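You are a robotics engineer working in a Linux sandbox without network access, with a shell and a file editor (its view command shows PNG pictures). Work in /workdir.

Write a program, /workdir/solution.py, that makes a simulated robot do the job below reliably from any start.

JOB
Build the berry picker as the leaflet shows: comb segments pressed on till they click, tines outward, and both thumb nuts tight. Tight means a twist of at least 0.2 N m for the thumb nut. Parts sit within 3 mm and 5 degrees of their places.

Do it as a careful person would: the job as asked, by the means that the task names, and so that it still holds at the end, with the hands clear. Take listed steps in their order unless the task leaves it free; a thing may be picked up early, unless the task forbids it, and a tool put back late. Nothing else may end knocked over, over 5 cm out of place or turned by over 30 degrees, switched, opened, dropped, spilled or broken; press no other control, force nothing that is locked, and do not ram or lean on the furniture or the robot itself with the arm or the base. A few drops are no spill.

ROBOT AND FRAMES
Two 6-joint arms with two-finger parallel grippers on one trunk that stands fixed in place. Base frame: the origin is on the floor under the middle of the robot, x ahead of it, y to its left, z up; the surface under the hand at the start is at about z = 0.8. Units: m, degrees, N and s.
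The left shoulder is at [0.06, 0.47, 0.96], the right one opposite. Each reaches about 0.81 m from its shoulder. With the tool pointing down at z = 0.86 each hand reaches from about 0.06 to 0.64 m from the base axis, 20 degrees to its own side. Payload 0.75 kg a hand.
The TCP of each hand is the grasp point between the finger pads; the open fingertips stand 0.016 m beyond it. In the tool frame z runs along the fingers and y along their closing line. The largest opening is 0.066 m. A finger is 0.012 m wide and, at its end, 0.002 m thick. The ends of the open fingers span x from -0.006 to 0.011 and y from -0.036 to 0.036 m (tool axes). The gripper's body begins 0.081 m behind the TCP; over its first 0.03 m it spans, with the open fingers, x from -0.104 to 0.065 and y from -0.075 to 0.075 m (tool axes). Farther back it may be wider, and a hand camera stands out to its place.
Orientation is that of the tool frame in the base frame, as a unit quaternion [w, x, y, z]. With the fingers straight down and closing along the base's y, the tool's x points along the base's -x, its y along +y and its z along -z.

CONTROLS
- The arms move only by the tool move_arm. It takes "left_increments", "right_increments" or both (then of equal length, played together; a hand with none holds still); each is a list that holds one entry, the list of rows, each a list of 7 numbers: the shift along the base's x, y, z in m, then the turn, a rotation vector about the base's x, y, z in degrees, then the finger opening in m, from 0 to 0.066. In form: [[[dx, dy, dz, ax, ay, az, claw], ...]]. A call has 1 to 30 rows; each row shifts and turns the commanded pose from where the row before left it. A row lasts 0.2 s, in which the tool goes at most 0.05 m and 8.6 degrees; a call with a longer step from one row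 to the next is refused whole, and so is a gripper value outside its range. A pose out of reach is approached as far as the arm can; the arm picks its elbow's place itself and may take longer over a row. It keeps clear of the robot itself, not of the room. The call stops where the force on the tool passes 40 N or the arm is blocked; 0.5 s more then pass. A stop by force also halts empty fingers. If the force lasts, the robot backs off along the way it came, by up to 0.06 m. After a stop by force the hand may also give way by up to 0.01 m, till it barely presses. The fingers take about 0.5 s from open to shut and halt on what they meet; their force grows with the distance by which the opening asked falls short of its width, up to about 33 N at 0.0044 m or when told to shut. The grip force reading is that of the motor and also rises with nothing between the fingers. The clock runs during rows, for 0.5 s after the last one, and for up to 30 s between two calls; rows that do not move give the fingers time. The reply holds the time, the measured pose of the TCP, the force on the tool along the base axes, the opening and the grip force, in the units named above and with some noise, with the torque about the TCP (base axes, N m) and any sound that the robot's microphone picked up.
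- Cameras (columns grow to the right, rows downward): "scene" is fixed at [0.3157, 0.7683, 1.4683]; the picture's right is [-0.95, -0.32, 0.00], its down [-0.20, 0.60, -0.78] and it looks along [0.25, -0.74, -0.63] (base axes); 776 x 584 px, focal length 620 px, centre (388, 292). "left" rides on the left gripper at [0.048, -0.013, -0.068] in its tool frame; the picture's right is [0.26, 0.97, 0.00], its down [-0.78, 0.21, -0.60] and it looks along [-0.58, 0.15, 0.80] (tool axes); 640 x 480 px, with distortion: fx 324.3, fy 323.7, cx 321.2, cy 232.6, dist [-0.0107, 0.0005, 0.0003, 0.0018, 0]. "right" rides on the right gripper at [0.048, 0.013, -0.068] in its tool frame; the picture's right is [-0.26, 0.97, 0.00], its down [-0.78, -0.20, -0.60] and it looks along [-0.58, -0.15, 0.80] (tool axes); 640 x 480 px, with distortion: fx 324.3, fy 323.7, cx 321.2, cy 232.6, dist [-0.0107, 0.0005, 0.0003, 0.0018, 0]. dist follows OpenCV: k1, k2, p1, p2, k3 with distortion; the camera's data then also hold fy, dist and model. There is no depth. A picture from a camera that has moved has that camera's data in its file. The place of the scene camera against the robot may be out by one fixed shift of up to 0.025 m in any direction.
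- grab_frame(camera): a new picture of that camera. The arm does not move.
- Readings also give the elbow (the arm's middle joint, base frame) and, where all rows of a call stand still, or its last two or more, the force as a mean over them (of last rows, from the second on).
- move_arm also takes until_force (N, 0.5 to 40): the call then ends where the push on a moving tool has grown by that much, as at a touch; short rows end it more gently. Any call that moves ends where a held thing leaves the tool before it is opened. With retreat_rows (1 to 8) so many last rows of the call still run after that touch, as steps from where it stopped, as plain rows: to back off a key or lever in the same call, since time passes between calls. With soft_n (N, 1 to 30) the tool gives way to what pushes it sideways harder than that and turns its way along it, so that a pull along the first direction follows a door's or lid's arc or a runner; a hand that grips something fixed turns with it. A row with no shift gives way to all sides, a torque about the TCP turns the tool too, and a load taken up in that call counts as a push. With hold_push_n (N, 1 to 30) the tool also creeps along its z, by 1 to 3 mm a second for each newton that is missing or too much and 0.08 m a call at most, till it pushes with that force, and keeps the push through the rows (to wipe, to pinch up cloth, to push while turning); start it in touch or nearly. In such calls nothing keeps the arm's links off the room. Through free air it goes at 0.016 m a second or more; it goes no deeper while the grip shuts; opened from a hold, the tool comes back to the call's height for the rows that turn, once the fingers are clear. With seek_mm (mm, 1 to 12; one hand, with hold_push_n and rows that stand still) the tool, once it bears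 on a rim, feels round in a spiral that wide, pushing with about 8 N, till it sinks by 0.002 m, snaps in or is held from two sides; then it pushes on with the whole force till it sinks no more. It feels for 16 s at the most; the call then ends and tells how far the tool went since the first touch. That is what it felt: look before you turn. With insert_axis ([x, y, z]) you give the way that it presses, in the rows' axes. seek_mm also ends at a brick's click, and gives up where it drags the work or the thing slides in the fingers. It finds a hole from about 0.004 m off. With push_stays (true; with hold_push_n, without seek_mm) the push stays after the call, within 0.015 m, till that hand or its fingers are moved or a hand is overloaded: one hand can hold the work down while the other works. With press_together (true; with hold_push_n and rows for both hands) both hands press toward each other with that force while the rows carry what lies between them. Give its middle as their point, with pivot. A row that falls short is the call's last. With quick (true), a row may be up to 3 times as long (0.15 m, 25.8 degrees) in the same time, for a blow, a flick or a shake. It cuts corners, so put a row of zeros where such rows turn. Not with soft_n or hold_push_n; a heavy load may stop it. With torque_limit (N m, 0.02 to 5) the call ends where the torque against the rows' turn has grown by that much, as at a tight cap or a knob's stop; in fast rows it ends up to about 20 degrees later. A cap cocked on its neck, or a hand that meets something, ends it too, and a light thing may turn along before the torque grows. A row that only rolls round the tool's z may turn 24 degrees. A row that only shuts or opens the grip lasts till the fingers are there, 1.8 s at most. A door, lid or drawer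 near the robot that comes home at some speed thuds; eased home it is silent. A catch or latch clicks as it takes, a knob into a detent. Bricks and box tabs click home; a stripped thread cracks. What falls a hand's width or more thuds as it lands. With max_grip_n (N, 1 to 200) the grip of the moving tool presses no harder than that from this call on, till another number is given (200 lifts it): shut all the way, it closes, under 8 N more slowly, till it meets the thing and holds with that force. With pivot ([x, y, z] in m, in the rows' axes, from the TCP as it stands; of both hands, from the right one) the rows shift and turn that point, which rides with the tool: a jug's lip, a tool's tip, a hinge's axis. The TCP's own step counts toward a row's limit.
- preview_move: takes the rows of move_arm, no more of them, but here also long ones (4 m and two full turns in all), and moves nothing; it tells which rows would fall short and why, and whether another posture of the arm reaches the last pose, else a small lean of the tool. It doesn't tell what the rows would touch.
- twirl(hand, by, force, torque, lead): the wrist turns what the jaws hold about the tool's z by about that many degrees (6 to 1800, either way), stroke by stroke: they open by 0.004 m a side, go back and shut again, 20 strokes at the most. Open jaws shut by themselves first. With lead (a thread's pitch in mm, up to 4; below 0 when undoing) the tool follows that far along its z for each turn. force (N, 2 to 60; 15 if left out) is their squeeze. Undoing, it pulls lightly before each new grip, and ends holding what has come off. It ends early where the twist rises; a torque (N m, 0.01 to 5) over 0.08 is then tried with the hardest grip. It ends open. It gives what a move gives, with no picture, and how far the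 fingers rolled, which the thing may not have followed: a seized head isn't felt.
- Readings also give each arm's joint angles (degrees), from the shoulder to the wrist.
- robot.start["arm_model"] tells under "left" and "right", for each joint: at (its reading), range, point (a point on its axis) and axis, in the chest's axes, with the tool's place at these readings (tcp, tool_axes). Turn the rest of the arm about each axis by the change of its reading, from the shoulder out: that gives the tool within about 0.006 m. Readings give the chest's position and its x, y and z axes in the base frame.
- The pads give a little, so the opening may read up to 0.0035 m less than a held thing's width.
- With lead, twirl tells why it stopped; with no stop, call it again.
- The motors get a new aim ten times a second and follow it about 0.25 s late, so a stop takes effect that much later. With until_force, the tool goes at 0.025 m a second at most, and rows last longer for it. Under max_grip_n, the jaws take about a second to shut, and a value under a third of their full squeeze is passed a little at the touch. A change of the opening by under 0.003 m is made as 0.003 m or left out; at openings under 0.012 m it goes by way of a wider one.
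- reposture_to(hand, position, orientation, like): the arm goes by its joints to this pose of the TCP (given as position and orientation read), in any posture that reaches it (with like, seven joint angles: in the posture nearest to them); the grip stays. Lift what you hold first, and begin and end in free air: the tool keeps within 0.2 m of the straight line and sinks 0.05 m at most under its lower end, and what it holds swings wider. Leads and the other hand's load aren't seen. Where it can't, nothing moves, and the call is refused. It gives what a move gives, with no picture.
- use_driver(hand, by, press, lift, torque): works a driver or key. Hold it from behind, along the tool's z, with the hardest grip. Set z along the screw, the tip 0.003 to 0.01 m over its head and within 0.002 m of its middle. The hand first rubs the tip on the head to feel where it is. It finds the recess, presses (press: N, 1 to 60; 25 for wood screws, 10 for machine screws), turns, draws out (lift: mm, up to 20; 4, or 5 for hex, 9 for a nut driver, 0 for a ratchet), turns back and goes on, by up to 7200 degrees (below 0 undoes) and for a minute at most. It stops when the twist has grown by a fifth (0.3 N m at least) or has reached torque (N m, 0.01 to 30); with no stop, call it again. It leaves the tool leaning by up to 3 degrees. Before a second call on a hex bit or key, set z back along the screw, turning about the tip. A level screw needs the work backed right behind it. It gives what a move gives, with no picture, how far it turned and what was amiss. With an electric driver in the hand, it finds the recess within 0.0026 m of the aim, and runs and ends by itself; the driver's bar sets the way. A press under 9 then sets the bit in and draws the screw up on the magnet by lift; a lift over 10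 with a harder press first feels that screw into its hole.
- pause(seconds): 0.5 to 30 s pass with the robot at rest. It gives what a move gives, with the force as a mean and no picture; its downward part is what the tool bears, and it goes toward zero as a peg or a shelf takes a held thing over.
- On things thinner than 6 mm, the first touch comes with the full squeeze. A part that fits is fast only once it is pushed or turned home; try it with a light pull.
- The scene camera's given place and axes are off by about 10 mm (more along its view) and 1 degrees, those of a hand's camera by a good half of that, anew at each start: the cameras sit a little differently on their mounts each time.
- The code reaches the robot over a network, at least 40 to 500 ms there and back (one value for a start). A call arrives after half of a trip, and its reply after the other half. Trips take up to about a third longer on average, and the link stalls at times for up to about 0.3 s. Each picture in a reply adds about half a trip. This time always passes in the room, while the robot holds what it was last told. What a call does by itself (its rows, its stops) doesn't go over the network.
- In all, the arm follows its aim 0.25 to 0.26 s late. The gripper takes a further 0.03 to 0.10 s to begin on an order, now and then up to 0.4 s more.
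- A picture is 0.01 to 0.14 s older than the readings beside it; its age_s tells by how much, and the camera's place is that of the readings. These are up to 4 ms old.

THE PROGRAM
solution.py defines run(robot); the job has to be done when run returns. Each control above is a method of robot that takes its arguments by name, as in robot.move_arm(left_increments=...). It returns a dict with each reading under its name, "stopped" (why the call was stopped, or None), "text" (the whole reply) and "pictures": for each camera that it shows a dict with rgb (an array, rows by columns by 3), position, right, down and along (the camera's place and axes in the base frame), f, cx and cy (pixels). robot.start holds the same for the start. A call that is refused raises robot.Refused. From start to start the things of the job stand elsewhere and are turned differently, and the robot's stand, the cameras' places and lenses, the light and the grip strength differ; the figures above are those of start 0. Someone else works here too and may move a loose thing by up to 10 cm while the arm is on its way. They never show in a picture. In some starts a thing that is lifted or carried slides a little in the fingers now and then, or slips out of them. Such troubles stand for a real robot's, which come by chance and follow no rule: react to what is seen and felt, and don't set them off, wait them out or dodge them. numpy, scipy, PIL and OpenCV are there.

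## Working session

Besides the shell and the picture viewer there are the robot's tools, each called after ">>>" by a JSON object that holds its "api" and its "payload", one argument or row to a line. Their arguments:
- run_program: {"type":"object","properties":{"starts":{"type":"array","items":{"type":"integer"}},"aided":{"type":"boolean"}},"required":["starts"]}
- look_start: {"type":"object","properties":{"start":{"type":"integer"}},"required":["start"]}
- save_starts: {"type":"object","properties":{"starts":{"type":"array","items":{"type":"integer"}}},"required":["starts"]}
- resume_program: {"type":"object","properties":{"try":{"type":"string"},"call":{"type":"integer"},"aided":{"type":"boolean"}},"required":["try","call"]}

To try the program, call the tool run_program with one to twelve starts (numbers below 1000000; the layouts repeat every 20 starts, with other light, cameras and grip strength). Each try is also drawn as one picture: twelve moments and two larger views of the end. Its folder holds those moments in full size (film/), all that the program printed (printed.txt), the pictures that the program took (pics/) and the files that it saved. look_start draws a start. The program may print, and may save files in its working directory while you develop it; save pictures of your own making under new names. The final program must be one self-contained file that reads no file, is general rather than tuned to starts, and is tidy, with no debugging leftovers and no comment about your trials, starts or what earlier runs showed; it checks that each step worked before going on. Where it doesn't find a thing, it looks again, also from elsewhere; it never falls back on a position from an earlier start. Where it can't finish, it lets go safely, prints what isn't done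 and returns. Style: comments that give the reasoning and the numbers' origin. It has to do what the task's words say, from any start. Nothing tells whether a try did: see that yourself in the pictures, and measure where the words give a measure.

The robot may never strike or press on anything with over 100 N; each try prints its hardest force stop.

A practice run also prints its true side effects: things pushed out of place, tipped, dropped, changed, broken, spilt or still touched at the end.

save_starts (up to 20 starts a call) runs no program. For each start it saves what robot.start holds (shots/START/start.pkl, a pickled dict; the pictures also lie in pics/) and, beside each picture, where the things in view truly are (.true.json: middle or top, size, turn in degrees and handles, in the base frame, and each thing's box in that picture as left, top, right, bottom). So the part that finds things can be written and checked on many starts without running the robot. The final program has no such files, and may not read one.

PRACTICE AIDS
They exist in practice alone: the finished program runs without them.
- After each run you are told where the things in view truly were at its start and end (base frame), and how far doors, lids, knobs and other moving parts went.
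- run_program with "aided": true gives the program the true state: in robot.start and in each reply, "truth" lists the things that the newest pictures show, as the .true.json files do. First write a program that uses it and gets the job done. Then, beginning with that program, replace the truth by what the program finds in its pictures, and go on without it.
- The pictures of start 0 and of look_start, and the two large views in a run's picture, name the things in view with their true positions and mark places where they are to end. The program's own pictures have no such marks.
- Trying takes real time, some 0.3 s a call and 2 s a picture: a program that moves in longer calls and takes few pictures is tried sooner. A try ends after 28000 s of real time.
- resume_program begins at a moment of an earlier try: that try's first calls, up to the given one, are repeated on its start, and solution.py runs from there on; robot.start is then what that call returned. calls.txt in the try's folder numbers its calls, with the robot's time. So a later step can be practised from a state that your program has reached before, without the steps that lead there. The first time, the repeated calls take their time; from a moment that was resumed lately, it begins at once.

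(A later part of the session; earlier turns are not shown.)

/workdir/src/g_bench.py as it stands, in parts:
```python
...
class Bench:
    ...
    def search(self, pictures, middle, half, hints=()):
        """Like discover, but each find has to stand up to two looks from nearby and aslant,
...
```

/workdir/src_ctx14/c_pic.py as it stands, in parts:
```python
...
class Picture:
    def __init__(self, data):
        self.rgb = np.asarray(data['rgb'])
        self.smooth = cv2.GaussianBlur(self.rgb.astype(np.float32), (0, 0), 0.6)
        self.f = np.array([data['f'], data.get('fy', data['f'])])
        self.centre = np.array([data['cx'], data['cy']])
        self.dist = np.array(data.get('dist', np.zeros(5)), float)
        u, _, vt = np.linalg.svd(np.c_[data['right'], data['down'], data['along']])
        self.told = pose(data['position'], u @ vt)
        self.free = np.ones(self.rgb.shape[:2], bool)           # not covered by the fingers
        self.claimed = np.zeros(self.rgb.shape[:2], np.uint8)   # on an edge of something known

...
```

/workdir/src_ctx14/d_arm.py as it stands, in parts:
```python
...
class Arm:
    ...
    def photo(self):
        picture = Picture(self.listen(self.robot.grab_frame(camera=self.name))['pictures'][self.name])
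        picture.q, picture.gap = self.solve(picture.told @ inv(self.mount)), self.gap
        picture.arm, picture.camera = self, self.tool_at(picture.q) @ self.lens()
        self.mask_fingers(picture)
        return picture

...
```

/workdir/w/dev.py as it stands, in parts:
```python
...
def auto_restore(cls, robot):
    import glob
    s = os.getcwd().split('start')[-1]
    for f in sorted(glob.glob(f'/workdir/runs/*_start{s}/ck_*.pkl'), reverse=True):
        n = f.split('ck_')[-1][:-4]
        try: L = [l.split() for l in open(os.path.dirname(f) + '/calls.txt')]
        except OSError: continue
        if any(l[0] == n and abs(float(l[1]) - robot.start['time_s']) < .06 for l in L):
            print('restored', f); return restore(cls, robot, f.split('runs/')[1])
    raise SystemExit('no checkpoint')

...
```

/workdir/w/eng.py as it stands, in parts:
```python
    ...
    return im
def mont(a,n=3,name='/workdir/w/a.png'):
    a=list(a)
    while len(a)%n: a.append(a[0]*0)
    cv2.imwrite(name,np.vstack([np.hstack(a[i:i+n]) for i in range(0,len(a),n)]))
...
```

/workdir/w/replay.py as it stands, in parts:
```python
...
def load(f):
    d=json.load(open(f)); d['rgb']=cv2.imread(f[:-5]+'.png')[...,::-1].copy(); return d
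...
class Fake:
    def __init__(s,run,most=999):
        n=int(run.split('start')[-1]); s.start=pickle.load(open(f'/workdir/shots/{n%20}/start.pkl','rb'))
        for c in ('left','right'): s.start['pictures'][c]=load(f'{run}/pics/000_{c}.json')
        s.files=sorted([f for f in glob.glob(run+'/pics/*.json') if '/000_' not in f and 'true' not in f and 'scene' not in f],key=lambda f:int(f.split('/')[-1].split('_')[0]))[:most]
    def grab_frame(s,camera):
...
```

View /workdir/runs/047_start3013/film.png

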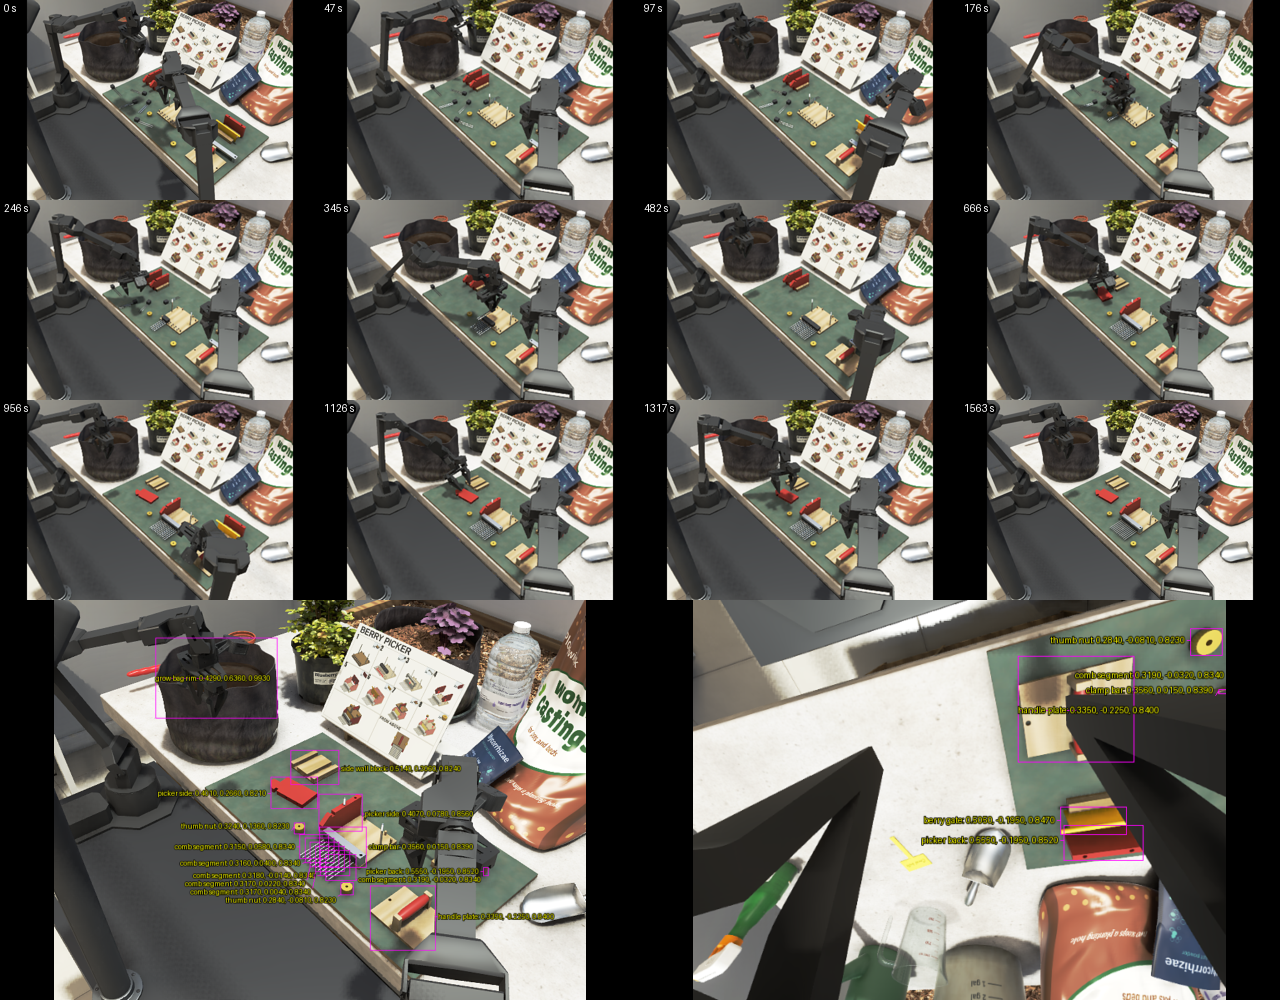

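```bash
cd /workdir && sed -n 140,410p src/e_plan.py
```

```text
    def best(self, arm, grasp, strains):
        return strains.min(), None


def way_in(kind, T, rider=np.eye(4)):
    """The poses on a part's way to its seat at T, or those of what rides with it."""
    return [T @ flat(x * MM, 0, z * MM, yaw * DEG) @ rider for x, z, yaw in WAYS_IN[kind]]


class Carry:
    """One hand takes a part from one pose to another."""

    def __init__(self, arm, grasp, start, end, cost):
        self.arm, self.grasp, self.start, self.end, self.cost = arm, grasp, start, end, cost
        self.seat = None        # the end in the floor's frame, if the part is built in there


def plan_carry(arms, start, end, limit=np.inf):
    """The cheapest carry from one station to another, or None."""
    grasps, offers, best = grasps_of(start.kind), [], None
    for arm in arms:
        a, b = start.strains(arm), end.strains(arm)
        hopes = a.min(1) + b.min(1) + [g.price for g in grasps]
        offers += [(hopes[i], arm, grasps[i], a[i], b[i]) for i in np.flatnonzero(hopes < limit)]
    for hope, arm, grasp, a, b in sorted(offers, key=lambda offer: offer[0]):
        if hope >= limit:
            break
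        at_end, end_pose = end.best(arm, grasp, b)
        if at_end < limit:
            at_start, start_pose = start.best(arm, grasp, a)
            if at_start + at_end + grasp.price < limit:
                limit = at_start + at_end + grasp.price
                best = Carry(arm, grasp, start_pose, end_pose, limit)
    return best


def varied_grasps(arms, station):
    """For each arm and each lean the cheapest grasp that suits a station, as (cost, arm, grasp)."""
    grasps, found = grasps_of(station.kind), {}
    for arm in arms:
        strains = station.strains(arm)
        hopes = strains.min(1) + [g.price for g in grasps]
        for i in np.argsort(hopes)[:np.isfinite(hopes).sum()]:
            key = arm, *grasps[i].T[:3, 1:3].round(2).ravel()
            if key not in found and (grasps[i].lean % 10 == 0 or grasps[i].lean % 45 == 0):
                cost = station.best(arm, grasps[i], strains[i])[0] + grasps[i].price
                if cost < np.inf:
                    found[key] = cost, arm, grasps[i]
    return list(found.values())


def free_spots(rest, board, parts):
    """Free poses all over the board for a part that lies in a given way. Each has a price for
    being near other things, or near the front, where the table ends with the board."""
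    shape, cell, half = rest.shape, 2 * MM, SHAPES['board'].high[:2]
    free = np.ones((2 * half / cell).astype(int), np.uint8)
    for part in parts:
        if part.kind != 'board':
            for corners in part.shape.corners:
                cells = (apply(inv(board) @ part.T, corners)[:, :2] + half) / cell
                cv2.fillConvexPoly(free, cv2.convexHull(np.round(cells[:, ::-1]).astype(np.int32)), 0)
    distance = cv2.distanceTransform(free, cv2.DIST_L2, 5) * cell
    spots = np.array([flat(x, y, 0, yaw) for yaw in np.arange(0, 2 * np.pi, 20 * DEG)
                      for x in np.arange(-0.195, 0.15, 0.015) for y in np.arange(-0.3, 0.31, 0.015)])
    footprint = np.array(list(itertools.product(*[np.linspace(low, high, int((high - low) / 0.012) + 2)
                                                  for low, high in zip(shape.low[:2], shape.high[:2])])))
    points = np.swapaxes(spots[:, :2, :2] @ footprint.T, 1, 2) + spots[:, None, :2, 3]
    on_board = (np.abs(points) < half - 4 * MM).all((1, 2))
    cells = ((points[on_board] + half) / cell).astype(int)
    spots, rooms = spots[on_board], distance[cells[..., 0], cells[..., 1]].min(1)
    prices = 1.5 * soft(rooms, 30 * MM, 12 * MM) + 2 * soft(spots[:, 0, 3] + half[0], 110 * MM, 30 * MM)
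    return board @ spots[rooms > 12 * MM] @ rest.T, prices[rooms > 12 * MM]


def plan_stopover(arms, start, end, board, keep_off, limit=np.inf, rest=None):
    """A carry to a free spot on the board from which a second carry gets to the end station
    (if there is one). Returns the cost of both and the first carry."""
    spots, extras = free_spots(rest or rests_of(start.kind)[0], board, [*start.parts, *keep_off])
    hopes = extras = extras + 1.5 * np.linalg.norm(spots[:, :3, 3] - start.T[:3, 3], axis=1)
    for station in (start, end) if end else (start,):
        hopes = hopes + np.min([cost + strain(arm, shifted(spots @ grasp.T, Z * STOPOVER_RISE))
                                for cost, arm, grasp in varied_grasps(arms, station)]
                               + [np.full(len(spots), np.inf)], axis=0)
    best = None
    for tried, i in enumerate(np.argsort(hopes)[:80]):
        if hopes[i] >= limit or (best and tried >= 10):
            break
        stop = Station(start.kind, spots[i], start.parts)
        first = plan_carry(arms, start, stop, limit - extras[i])
        second = first and end and plan_carry(arms, stop, end, limit - extras[i] - first.cost)
        if first and (second or not end):
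            limit, best = extras[i] + first.cost + (second.cost if end else 0), first
    return limit, best


def plan_righting(arms, start, board, keep_off):
    """A carry that turns a fallen part a quarter toward upright: the hand takes it leaning one way
    and puts it down leaning the other. Failing that, a carry to where this can be done."""
    quarters = rest_of(start).quarters
    for left in (quarters - 1, quarters):
        onward = Anywhere(start.kind, left - 1) if left else None
        limit, best = np.inf, None
        for rest in rests_of(start.kind):
            if rest.quarters == left and (not onward or onward.rests):
                limit, carry = plan_stopover(arms, start, onward, board, keep_off, limit, rest)
                best = carry or best
        if best:
            return best
    return None


def plan_touch(arms, points, parts, pushed=()):
    """How the shut fingertips get at some points from above: an arm, the tool's pose at the first
    point, and the end of the tips' edge that touches. None if they cannot. Parts that are to be
    pushed along are in the way at the first point only."""
    offers = []
    for heading, lean in itertools.product(range(0, 360, 30), range(-45, 46, 15)):
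        turn = rot(Z * heading * DEG) @ DOWN @ rot(Y * lean * DEG)
        corner = TIP - X * 5 * MM * np.sign(round(turn[2, 0], 2))
        tools = np.array([pose(point + Z * rise - turn @ corner, turn)
                          for point in points for rise in (0, STOPOVER_RISE)])
        offers += [(strain(arm, tools).max(), arm, tools, corner) for arm in arms]
    for cost, arm, tools, corner in sorted(offers, key=lambda offer: offer[0]):
        if (cost < np.inf and room(make_hand(0.0), tools[0], pushed) > 2 * MM
                and all(arm_room(arm, q, 0.0, parts) > 2 * MM for q in arm.joints_for(tools))):
            return arm, tools[0], corner
    return None


def pushing_spots(part, ahead, parts):
    """Where the fingertips may set down to push a part ahead, as (price, point just above the
    ground): behind it, or else on top of it, where they often slip."""
    body, across = apply(part.T, part.shape.corners[0]), np.cross(Z, ahead)
    berth = 7 * MM + 0.4 * np.ptp(apply(part.T, part.shape.hull)[:, 2])     # the fingers widen upward
    for aside in (0, -0.15, 0.15, -0.3, 0.3):
        line = body.mean(0) + across * aside * np.ptp(body @ across) - np.outer(np.arange(100) * MM, ahead)
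        line[:, 2] = part.shape.heights(part.T, line)
        on_it = line[np.isfinite(line[:, 2])]
        if len(on_it):
            yield 30 + 15 * abs(aside), on_it[0] + Z * 2.5 * MM
            behind = on_it[-1] - ahead * berth
            behind[2] = max(SHAPES['board'].low[2],
                            *[p.shape.heights(p.T, behind[None])[0] for p in parts if p.kind in ('board', 'rack')])
            if behind[2] < on_it[-1, 2] - 1 * MM:
                yield 15 * abs(aside), behind + Z * 2.5 * MM


def plan_pushing(arms, part, board, parts, chance):
    """How to push a part to where a hand can grip it: the fingertips' way, and how they set down.
    Chance has a part in it, so that a push that has failed is not simply repeated."""
    offers = []
    for angle in np.arange(0, 360, 15) * DEG:
        ahead, length = rot(Z * angle) @ X, chance.uniform(0.03, 0.09)
        end = Station(part.kind, shifted(part.T, ahead * length), parts)
        carry = plan_carry(arms, end, end)
        least = min(room(part.shape, shifted(T, Z * 3 * MM), parts) for T in glide(part.T, end.T))
        from_edge = board.shape.high - np.abs(apply(inv(board.T) @ end.T, part.shape.middle))
        risk = soft(least, 1 * MM, -3 * MM) + 2 * (from_edge[:2].min() < 30 * MM)
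        cost = (carry.cost if carry else chance.uniform(20, 60)) + 50 * length + chance.uniform(30, 60) * risk
        # The tips have a gap to close first, and trail their aim: 12 mm in all.
        way = ahead * (length + 12 * MM)
        offers += [(cost + price, spot, way) for price, spot in pushing_spots(part, ahead, parts)]
    for _, spot, way in sorted(offers, key=lambda offer: offer[0]):
        touch = plan_touch(arms, np.linspace(spot, spot + way, 4), parts, [part])
        if touch:
            return way, touch
    raise Trouble('no finger gets at the %s' % NAMES[part.kind])


NUT_OPENING = 0.042


def plan_strokes(arms, T, parts):
    """How to turn a nut at T: an arm, a grasp, and the first and last angle of a clockwise stroke.

    An upright tool seldom reaches that far, so the hand leans and swings round the rod."""
    angles, best, plan = -np.arange(48) * 15 * DEG, np.inf, None
    for arm, grasp in itertools.product(arms, [g for g in grasps_of('nut') if g.T[0, 1] > 0 and not g.price]):
        tools = np.array([T @ flat(0, 0, 0, angle) @ grasp.T for angle in angles])
        costs, q = strain(arm, tools), arm.joints_for(tools)
        for i in np.flatnonzero(costs[:24] < best):
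            costs[[i, i + 24]] += np.interp(arm_room(arm, q[i], NUT_OPENING, parts) / MM, (1.9, 2, 5), (1e3, 3, 0))
        for first, count in itertools.product(range(24), range(3, 13)):
            span = slice(first, first + count + 1)
            cost = costs[span].max() + 24 / count
            if cost < min(best, 1e3) and np.abs(np.diff(q[span], axis=0)).max() < 40 * DEG:
                best, plan = cost, (arm, grasp, angles[first], angles[first + count])
    return plan


def viewpoint(arm, target, eye, parts, up):
    """Joint angles with the camera at eye and the target in its picture, or None.
    up is how far above the picture's middle, in focal lengths; the fingertips are at about 0.2."""
    lens, ray = arm.lens(), unit(target - eye)
    square = Rotation.align_vectors([ray], [lens[:3, :3] @ unit(np.array([0, -up, 1]))])[0].as_matrix()
    turns = [rot(ray * roll) @ square for roll in np.arange(0, 360, 10) * DEG]
    tools = np.array([pose(eye - turn @ lens[:3, 3], turn) for turn in turns])
    q = arm.joints_for(tools)
    costs = strain(arm, tools, 75 * DEG) + ((q - arm.q) ** 2).sum(1) / 4
    for i in np.argsort(costs)[:np.isfinite(costs).sum()]:
        if arm_room(arm, q[i], OPEN, parts) > 15 * MM:
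            return q[i]
    return None


def raised(arm, q, height):
    """Joint angles with the tool at least that high, drawn in and turned as far as the reach demands."""
    T = arm.tool_at(q)
    if T[2, 3] >= height:
        return q
    T[2, 3] = height
    inward = unit((apply(arm.footing(), arm.shoulder) - T[:3, 3]) * (1, 1, 0))
    while arm.joints_for(T)[2] < min(q[2], 45 * DEG) - 0.1 * DEG:
        T = shifted(T, inward * 4 * MM)
    up = arm.joints_for(T)
    up[4] = min(up[4], PITCH_MOST - 2 * DEG)
    up[5] = np.clip(q[5] + wrap(up[5] - q[5]), 3 * DEG - ROLL_MOST, ROLL_MOST - 3 * DEG)
    return up


def plan_way(arm, goal, parts):
    """Rows of joint angles from where the arm is to the goal: up, across as low as is safe,
    and down. None if there is no such way."""
    gap = round(max(arm.gap, arm.grip), 3)
    riders = [(make_hand(gap), np.eye(4))] + ([(arm.load.shape, arm.hold)] if arm.load else [])
    corners = np.vstack([apply(T, shape.hull) for shape, T in riders])

    def room_at(q):
        tool = arm.tool_at(q)
        return min([arm_room(arm, q, gap, parts)] + [room(shape, tool @ T, parts) for shape, T in riders[1:]])

    ends = [(apply(arm.tool_at(q), corners), room_at(q)) for q in (arm.q, goal)]

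    def is_clear(rows):
        for q in [q for a, b in zip(rows, rows[1:]) for q in ((a + b) / 2, b)]:
            points = apply(arm.tool_at(q), corners)
            aside = [np.linalg.norm((points - there)[:, :2], axis=1).max() for there, _ in ends]
            # Near its ends a way need not have more room than they have.
            wanted = min(12 * MM, *[least - 1 * MM + 0.1 * far for far, (_, least) in zip(aside, ends)]) - slack
            if (min(aside) > 60 * MM and points[:, 2].min() < TRAVEL_HEIGHT) or room_at(q) < wanted:
                return False
        return True

    def straight(a, b):
        return [] if a is b else list(arm.joints_for(glide(arm.tool_at(a), arm.tool_at(b), 30 * MM)))

    def climb(q, height):
        """Straight up if it can; else first back along the fingers, or aslant to some side."""
        T = arm.tool_at(q)
        if T[2, 3] >= height:
            return [q]
        ways = [Z, -T[:3, 2], *[Z + rot(Z * angle * DEG) @ X * 0.4 for angle in range(0, 360, 45)]]
        for via in [q] + [arm.joints_for(shifted(T, way * min(length, height - T[2, 3])))
                          for length in (0.05, 0.12) for way in ways]:
            if via is q or (via[2] >= min(q[2], ELBOW_LEAST) and abs(q[5] + wrap(via[5] - q[5])) < ROLL_MOST):
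                rows = [q] + straight(q, via) + straight(via, raised(arm, via, height))
                if is_clear(rows):
                    return rows
        return None

    for slack, height in itertools.product((0, 3 * MM), (0, *np.arange(0.06, 0.37, 0.025))):
        up = climb(arm.q, height)
        down = up and climb(goal, height)
        if down and is_clear([up[-1]] + joint_line(up[-1], down[-1])):
            # The arm lags a quarter of a second, so it waits at the corners.
            return up[1:] + up[1:][-1:] + joint_line(up[-1], down[-1]) + down[::-1] * (len(down) > 1)
    return None
```

```bash
cd /workdir && ls keep/047_start3013/pics | grep png | tr '\n' ' '; cat keep/047_start3013/pics/$(ls keep/047_start3013/pics | grep json | tail -1); cat > w/pv.py <<'EOF'
# montage of a run's pictures by call numbers: pv.py RUN first last [cols] [maxz]
import sys,glob,json,cv2,numpy as np
run,a,b=sys.argv[1],int(sys.argv[2]),int(sys.argv[3]); n=int(sys.argv[4]) if len(sys.argv)>4 else 5; mz=float(sys.argv[5]) if len(sys.argv)>5 else 9
calls=[int(l.split()[0]) for l in open(run+'/calls.txt') if 'grab_frame' in l]
fs=sorted([f for f in glob.glob(run+'/pics/*.json') if '/000_' not in f and 'true' not in f],key=lambda f:int(f.split('/')[-1].split('_')[0]))
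print(len(calls),len(fs)); T=[]; w=1600//n
for c,f in zip(calls,fs):
    j=json.load(open(f))
    if a<=c<=b and j['position'][2]<mz:
        im=cv2.resize(cv2.imread(f[:-5]+'.png'),(w,w*3//4),interpolation=cv2.INTER_AREA)
        cv2.putText(im,'%d %s %s'%(c,f.split('/')[-1][:-5],np.round(np.array(j['position'])*1000).astype(int)),(3,14),0,.45,(0,255,255),1,cv2.LINE_AA); T.append(im)
while len(T)%n: T.append(T[0]*0)
cv2.imwrite('/workdir/w/a.png',np.vstack([np.hstack(T[i:i+n]) for i in range(0,len(T),n)]))
EOF
python w/pv.py keep/047_start3013 285 600 6 1.0
```

```text
000_left.png 000_right.png 000_scene.png 005_left.png 008_left.png 010_left.png 013_left.png 015_left.png 018_left.png 021_left.png 023_left.png 026_left.png 030_right.png 033_right.png 035_right.png 038_right.png 040_right.png 043_right.png 046_right.png 048_right.png 051_right.png 055_left.png 058_left.png 065_left.png 069_left.png 072_left.png 077_left.png 090_left.png 094_left.png 096_left.png 103_left.png 105_left.png 109_left.png 119_left.png 122_left.png 124_left.png 130_left.png 133_left.png 136_left.png 145_left.png 147_left.png 149_left.png 156_left.png 158_left.png 161_left.png 170_left.png 173_left.png 175_left.png 181_left.png 185_left.png 188_left.png 195_left.png 200_left.png 209_left.png 213_left.png 215_left.png 221_left.png 223_left.png 232_left.png 234_left.png 241_left.png 244_left.png 248_left.png 257_left.png 260_right.png 262_right.png 269_right.png 271_right.png 274_right.png 277_right.png 281_right.png 285_right.png 288_left.png 290_left.png 297_left.png 302_left.png 304_left.png 306_left.png 309_left.png 311_left.png 313_left.png 315_left.png 322_left.png 324_left.png 328_left.png 331_left.png 335_left.png 338_left.png 341_left.png 346_left.png 348_left.png 350_left.png 356_left.png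 358_left.png 367_left.png 369_left.png 375_left.png 377_left.png 386_left.png 388_left.png 394_left.png 396_left.png 398_left.png 401_left.png 403_left.png 406_left.png 408_left.png 415_left.png 417_left.png 419_left.png 421_left.png 423_left.png 426_left.png 428_left.png 434_left.png 436_left.png 438_left.png 440_left.png 442_left.png 445_left.png 447_left.png 449_left.png 451_left.png 455_right.png 457_right.png 459_right.png 461_right.png 464_right.png 467_right.png 470_left.png 472_left.png 475_right.png 477_right.png 480_left.png 482_left.png 486_right.png 488_right.png 490_right.png 492_right.png 496_left.png 498_left.png 504_left.png 506_left.png 508_left.png 510_left.png 512_left.png 515_left.png 517_left.png 523_left.png 525_left.png 527_left.png 529_left.png 531_left.png 535_left.png 537_left.png 543_left.png 545_left.png 547_left.png 549_left.png 551_left.png 553_left.png 555_left.png 558_left.png 560_left.png 563_right.png 565_right.png 567_right.png 569_right.png 574_left.png 576_left.png 579_right.png 581_right.png 584_left.png 586_left.png 589_right.png 591_right.png 593_right.png 595_right.png 597_right.png 599_right.png 603_left.png 605_left.png 611_left.png 613_left.png 615_left.png 617_left.png 619_left.png 622_left.png 624_left.png 631_left.png 633_left.png 635_left.png 637_left.png 639_left.png 641_left.png 643_left.png {"position": [0.3772, 0.3535, 0.8716], "right": [0.8706, 0.4134, -0.267], "down": [0.3, -0.0159, 0.9538], "along": [0.3901, -0.9104, -0.1378], "f": 324.3, "cx": 321.2, "cy": 232.6, "fy": 323.7, "dist": [-0.0107, 0.0005, 0.0003, 0.0018, 0], "model": "radial", "age_s": 0.123}193 193
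```

View /workdir/w/a.png

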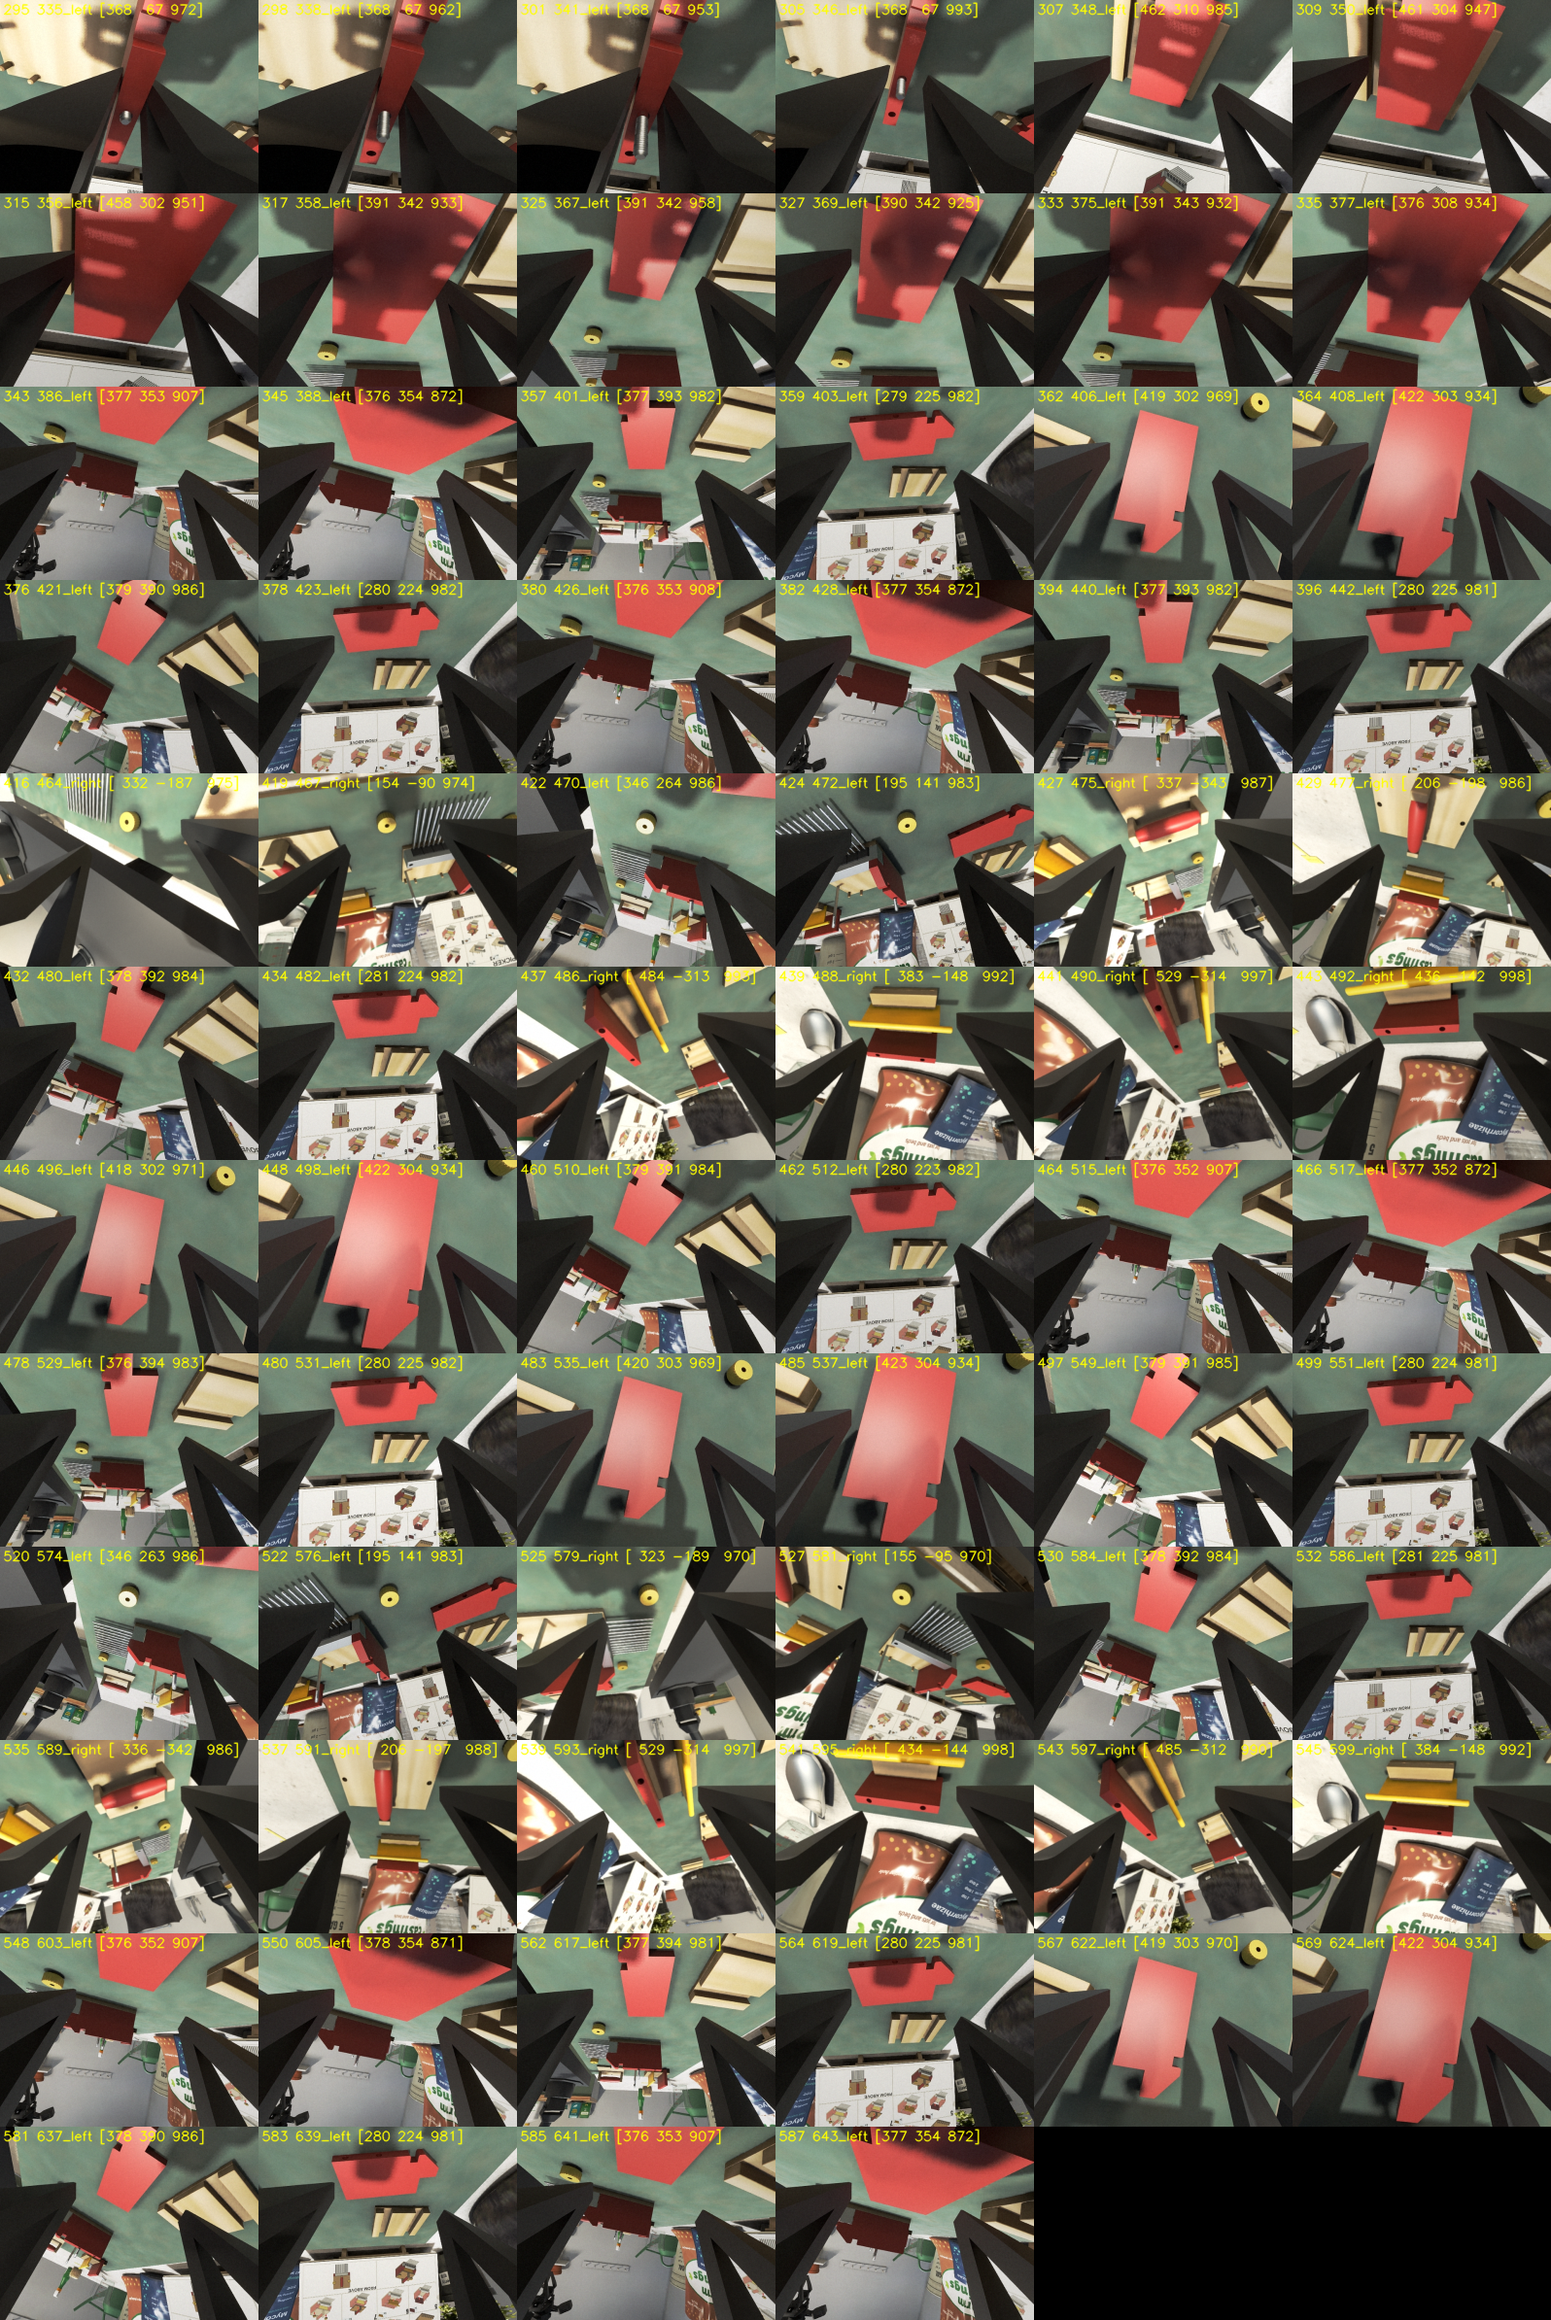

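```bash
cd /workdir && cat > /tmp/g.py <<'EOF'
import glob,re
for f in sorted(glob.glob('runs/03[2-9]_*/printed.txt')+glob.glob('runs/04[234]_*/printed.txt')):
    L=open(f).read().split('\n')
    for i,l in enumerate(L):
        if l.strip().startswith('at part') or ' at part' in l:
            nxt=L[i+1]
            if 'not met' in nxt or re.search(r'gap \S+ 0\.0(6|5)',nxt):
                c=[x for x in L[max(i-8,0):i] if 'carry' in x]
                print(f.split('/')[1],(c[-1][:75] if c else ''),'|',L[i-1].strip()[-60:],'|',l.strip()[-52:],'|',nxt.strip()[-30:])
EOF
python /tmp/g.py | cut -c1-260
```

```text
(no output)
```

```bash
cd /workdir && python - <<'EOF'
import glob,json,numpy as np
run='keep/047_start3015'
calls=[(int(l.split()[0]),l.split()[1]) for l in open(run+'/calls.txt') if 'grab_frame' in l]
fs=sorted([f for f in glob.glob(run+'/pics/*.json') if '/000_' not in f and 'true' not in f],key=lambda f:int(f.split('/')[-1].split('_')[0]))
print(len(calls),len(fs))
print(' | '.join('%d %s %s'%(c[0],f.split('_')[-1][0],','.join('%d'%(x*1000) for x in json.load(open(f))['position'])) for c,f in zip(calls,fs) if (40<c[0]<150 or 780<c[0]<1100)))
EOF
```

```text
396 396
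43 r 527,-77,983 | 45 r 532,-82,947 | 51 r 528,-78,949 | 53 r 559,-95,950 | 61 r 369,-89,960 | 63 r 373,-93,924 | 69 r 370,-91,928 | 75 r 496,-102,1180 | 77 r 434,-131,1164 | 79 r 498,-191,1146 | 81 r 430,-257,976 | 83 r 300,-111,981 | 85 r 379,-153,968 | 87 r 380,-154,934 | 93 r 378,-151,940 | 95 r 447,-169,942 | 103 r 401,-168,904 | 105 r 404,-169,873 | 111 r 402,-170,874 | 116 r 543,-130,1152 | 118 r 458,-155,1177 | 120 r 529,-217,1153 | 122 r 459,-309,970 | 124 r 353,-145,977 | 128 l 351,128,963 | 130 l 348,128,928 | 136 l 348,129,932 | 139 l 434,56,940 | 142 l 432,55,927 | 781 r 555,-253,971 | 784 r 447,-86,976 | 796 r 569,-83,1147 | 798 r 526,-125,1164 | 800 r 610,-190,1165 | 802 r 524,-219,970 | 805 r 403,-62,975 | 808 r 492,-147,945 | 810 r 497,-150,907 | 816 r 495,-149,918 | 818 r 495,-157,915 | 827 r 538,-134,967 | 829 r 536,-130,930 | 835 r 533,-128,937 | 837 r 426,-87,888 | 845 r 513,-173,977 | 847 r 515,-171,939 | 853 r 511,-166,945 | 858 r 500,-97,1169 | 860 r 432,-136,1162 | 862 r 505,-204,1149 | 864 r 468,-295,976 | 866 r 366,-138,972 | 878 r 518,-123,1162 | 880 r 433,-161,1154 | 882 r 529,-229,1142 | 884 r 479,-224,972 | 886 r 365,-74,976 | 899 r 516,-75,1168 | 901 r 440,-94,1149 | 903 r 531,-160,1136 | 905 r 432,-293,973 | 907 r 319,-141,973 | 919 r 445,-152,1138 | 921 r 395,-188,1161 | 923 r 478,-227,1148 | 925 r 473,-284,972 | 927 r 366,-127,972 | 939 r 503,-112,1155 | 941 r 436,-155,1170 | 943 r 510,-228,1175 | 945 r 491,-212,974 | 947 r 379,-74,978 | 962 r 535,-67,1161 | 964 r 437,-75,1158 | 966 r 528,-145,1157 | 968 r 524,-219,969 | 970 r 408,-63,978 | 974 l 538,270,1164 | 976 l 405,161,1131 | 978 l 360,381,1167 | 980 l 556,376,1146 | 983 r 585,-153,1166 | 985 r 375,-87,1159 | 987 r 403,-280,1154 | 989 r 604,-251,1141 | 991 r 523,-218,968 | 994 r 408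,-68,978 | 1006 r 540,-46,1146 | 1008 r 494,-87,1176 | 1010 r 560,-153,1161 | 1012 r 460,-259,971 | 1015 r 333,-105,973 | 1027 r 489,-87,1154 | 1029 r 393,-146,1157 | 1031 r 483,-196,1169 | 1033 r 467,-287,974 | 1035 r 358,-132,972 | 1047 r 520,-132,1143 | 1049 r 447,-176,1165 | 1051 r 529,-208,1174 | 1053 r 399,-290,972 | 1055 r 279,-144,973 | 1068 r 422,-148,1146 | 1070 r 359,-157,1163 | 1072 r 433,-236,1156 | 1074 r 445,-249,974 | 1076 r 323,-104,972 | 1089 r 485,-87,1164 | 1091 r 377,-140,1174 | 1093 r 458,-192,1160 | 1095 r 480,-232,975 | 1098 r 373,-90,978
```

View /workdir/runs/047_start3015/film.png

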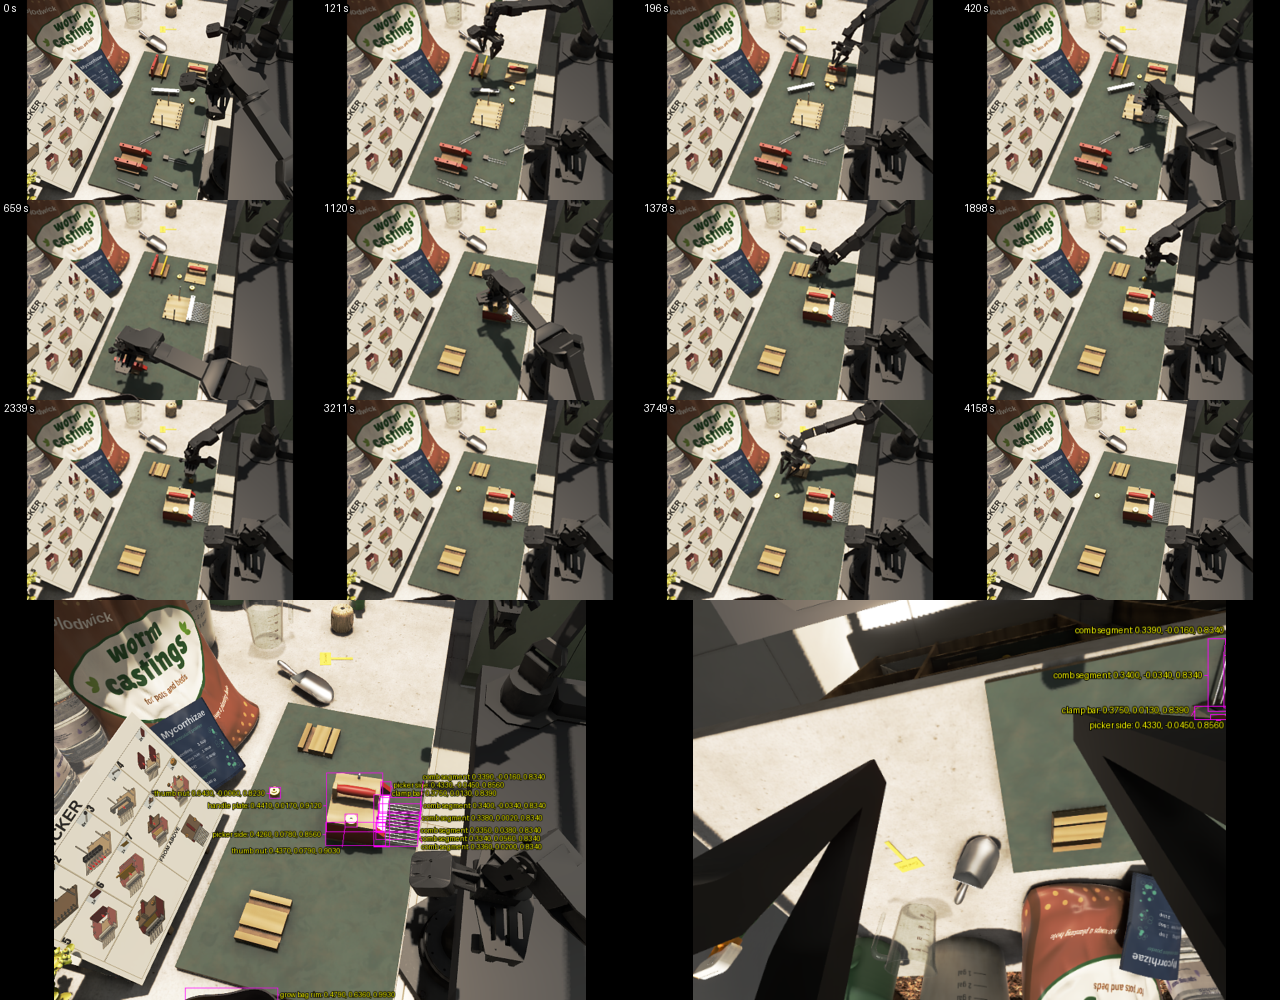

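```bash
cd /workdir && ls runs/043_start190 runs/044_start200; grep -c "at part" runs/043_start190/printed.txt; cat w/lg.sh; python - <<'EOF'
import glob,json,numpy as np,cv2
run='keep/047_start3015'
calls=[int(l.split()[0]) for l in open(run+'/calls.txt') if 'grab_frame' in l]
fs=sorted([f for f in glob.glob(run+'/pics/*.json') if '/000_' not in f and 'true' not in f],key=lambda f:int(f.split('/')[-1].split('_')[0]))
T=[];n=6;w=260
for c,f in zip(calls,fs):
    j=json.load(open(f))
    if (60<c<125 or 735<c<890) and j['position'][2]<1.02:
        im=cv2.resize(cv2.imread(f[:-5]+'.png')[0:330,100:540],(w,w*3//4),interpolation=cv2.INTER_AREA)
        cv2.putText(im,'%d %s'%(c,np.round(np.array(j['position'])*1000).astype(int)),(3,14),0,.45,(255,0,255),1,cv2.LINE_AA); T.append(im)
while len(T)%n: T.append(T[0]*0)
cv2.imwrite('/workdir/w/a.png',np.vstack([np.hstack(T[i:i+n]) for i in range(0,len(T),n)]))
EOF
```

```text
runs/043_start190:
calls.txt
ck_109.pkl
ck_133.pkl
ck_157.pkl
ck_183.pkl
ck_210.pkl
ck_237.pkl
ck_283.pkl
ck_295.pkl
ck_363.pkl
ck_377.pkl
ck_41.pkl
ck_473.pkl
ck_484.pkl
ck_527.pkl
ck_86.pkl
film
film.png
log.txt
pics
pics00.pkl
pics01.pkl
pics02.pkl
pics03.pkl
printed.txt
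solution.py

runs/044_start200:
calls.txt
ck_40.pkl
film
film.png
log.txt
pics
pics00.pkl
pics01.pkl
pics02.pkl
printed.txt
solution.py
0
#!/bin/bash
grep "carry\|REFIND\|REFUSED\|ENTRY\|SEATED\|push\|SLID\|   seat\|CHECK\|END\|Error\|NOT SEEN\|gap\|way in\|TRUTH\|^[A-Z]" /workdir/runs/$1/log.txt | cut -c1-${2:-190}
```

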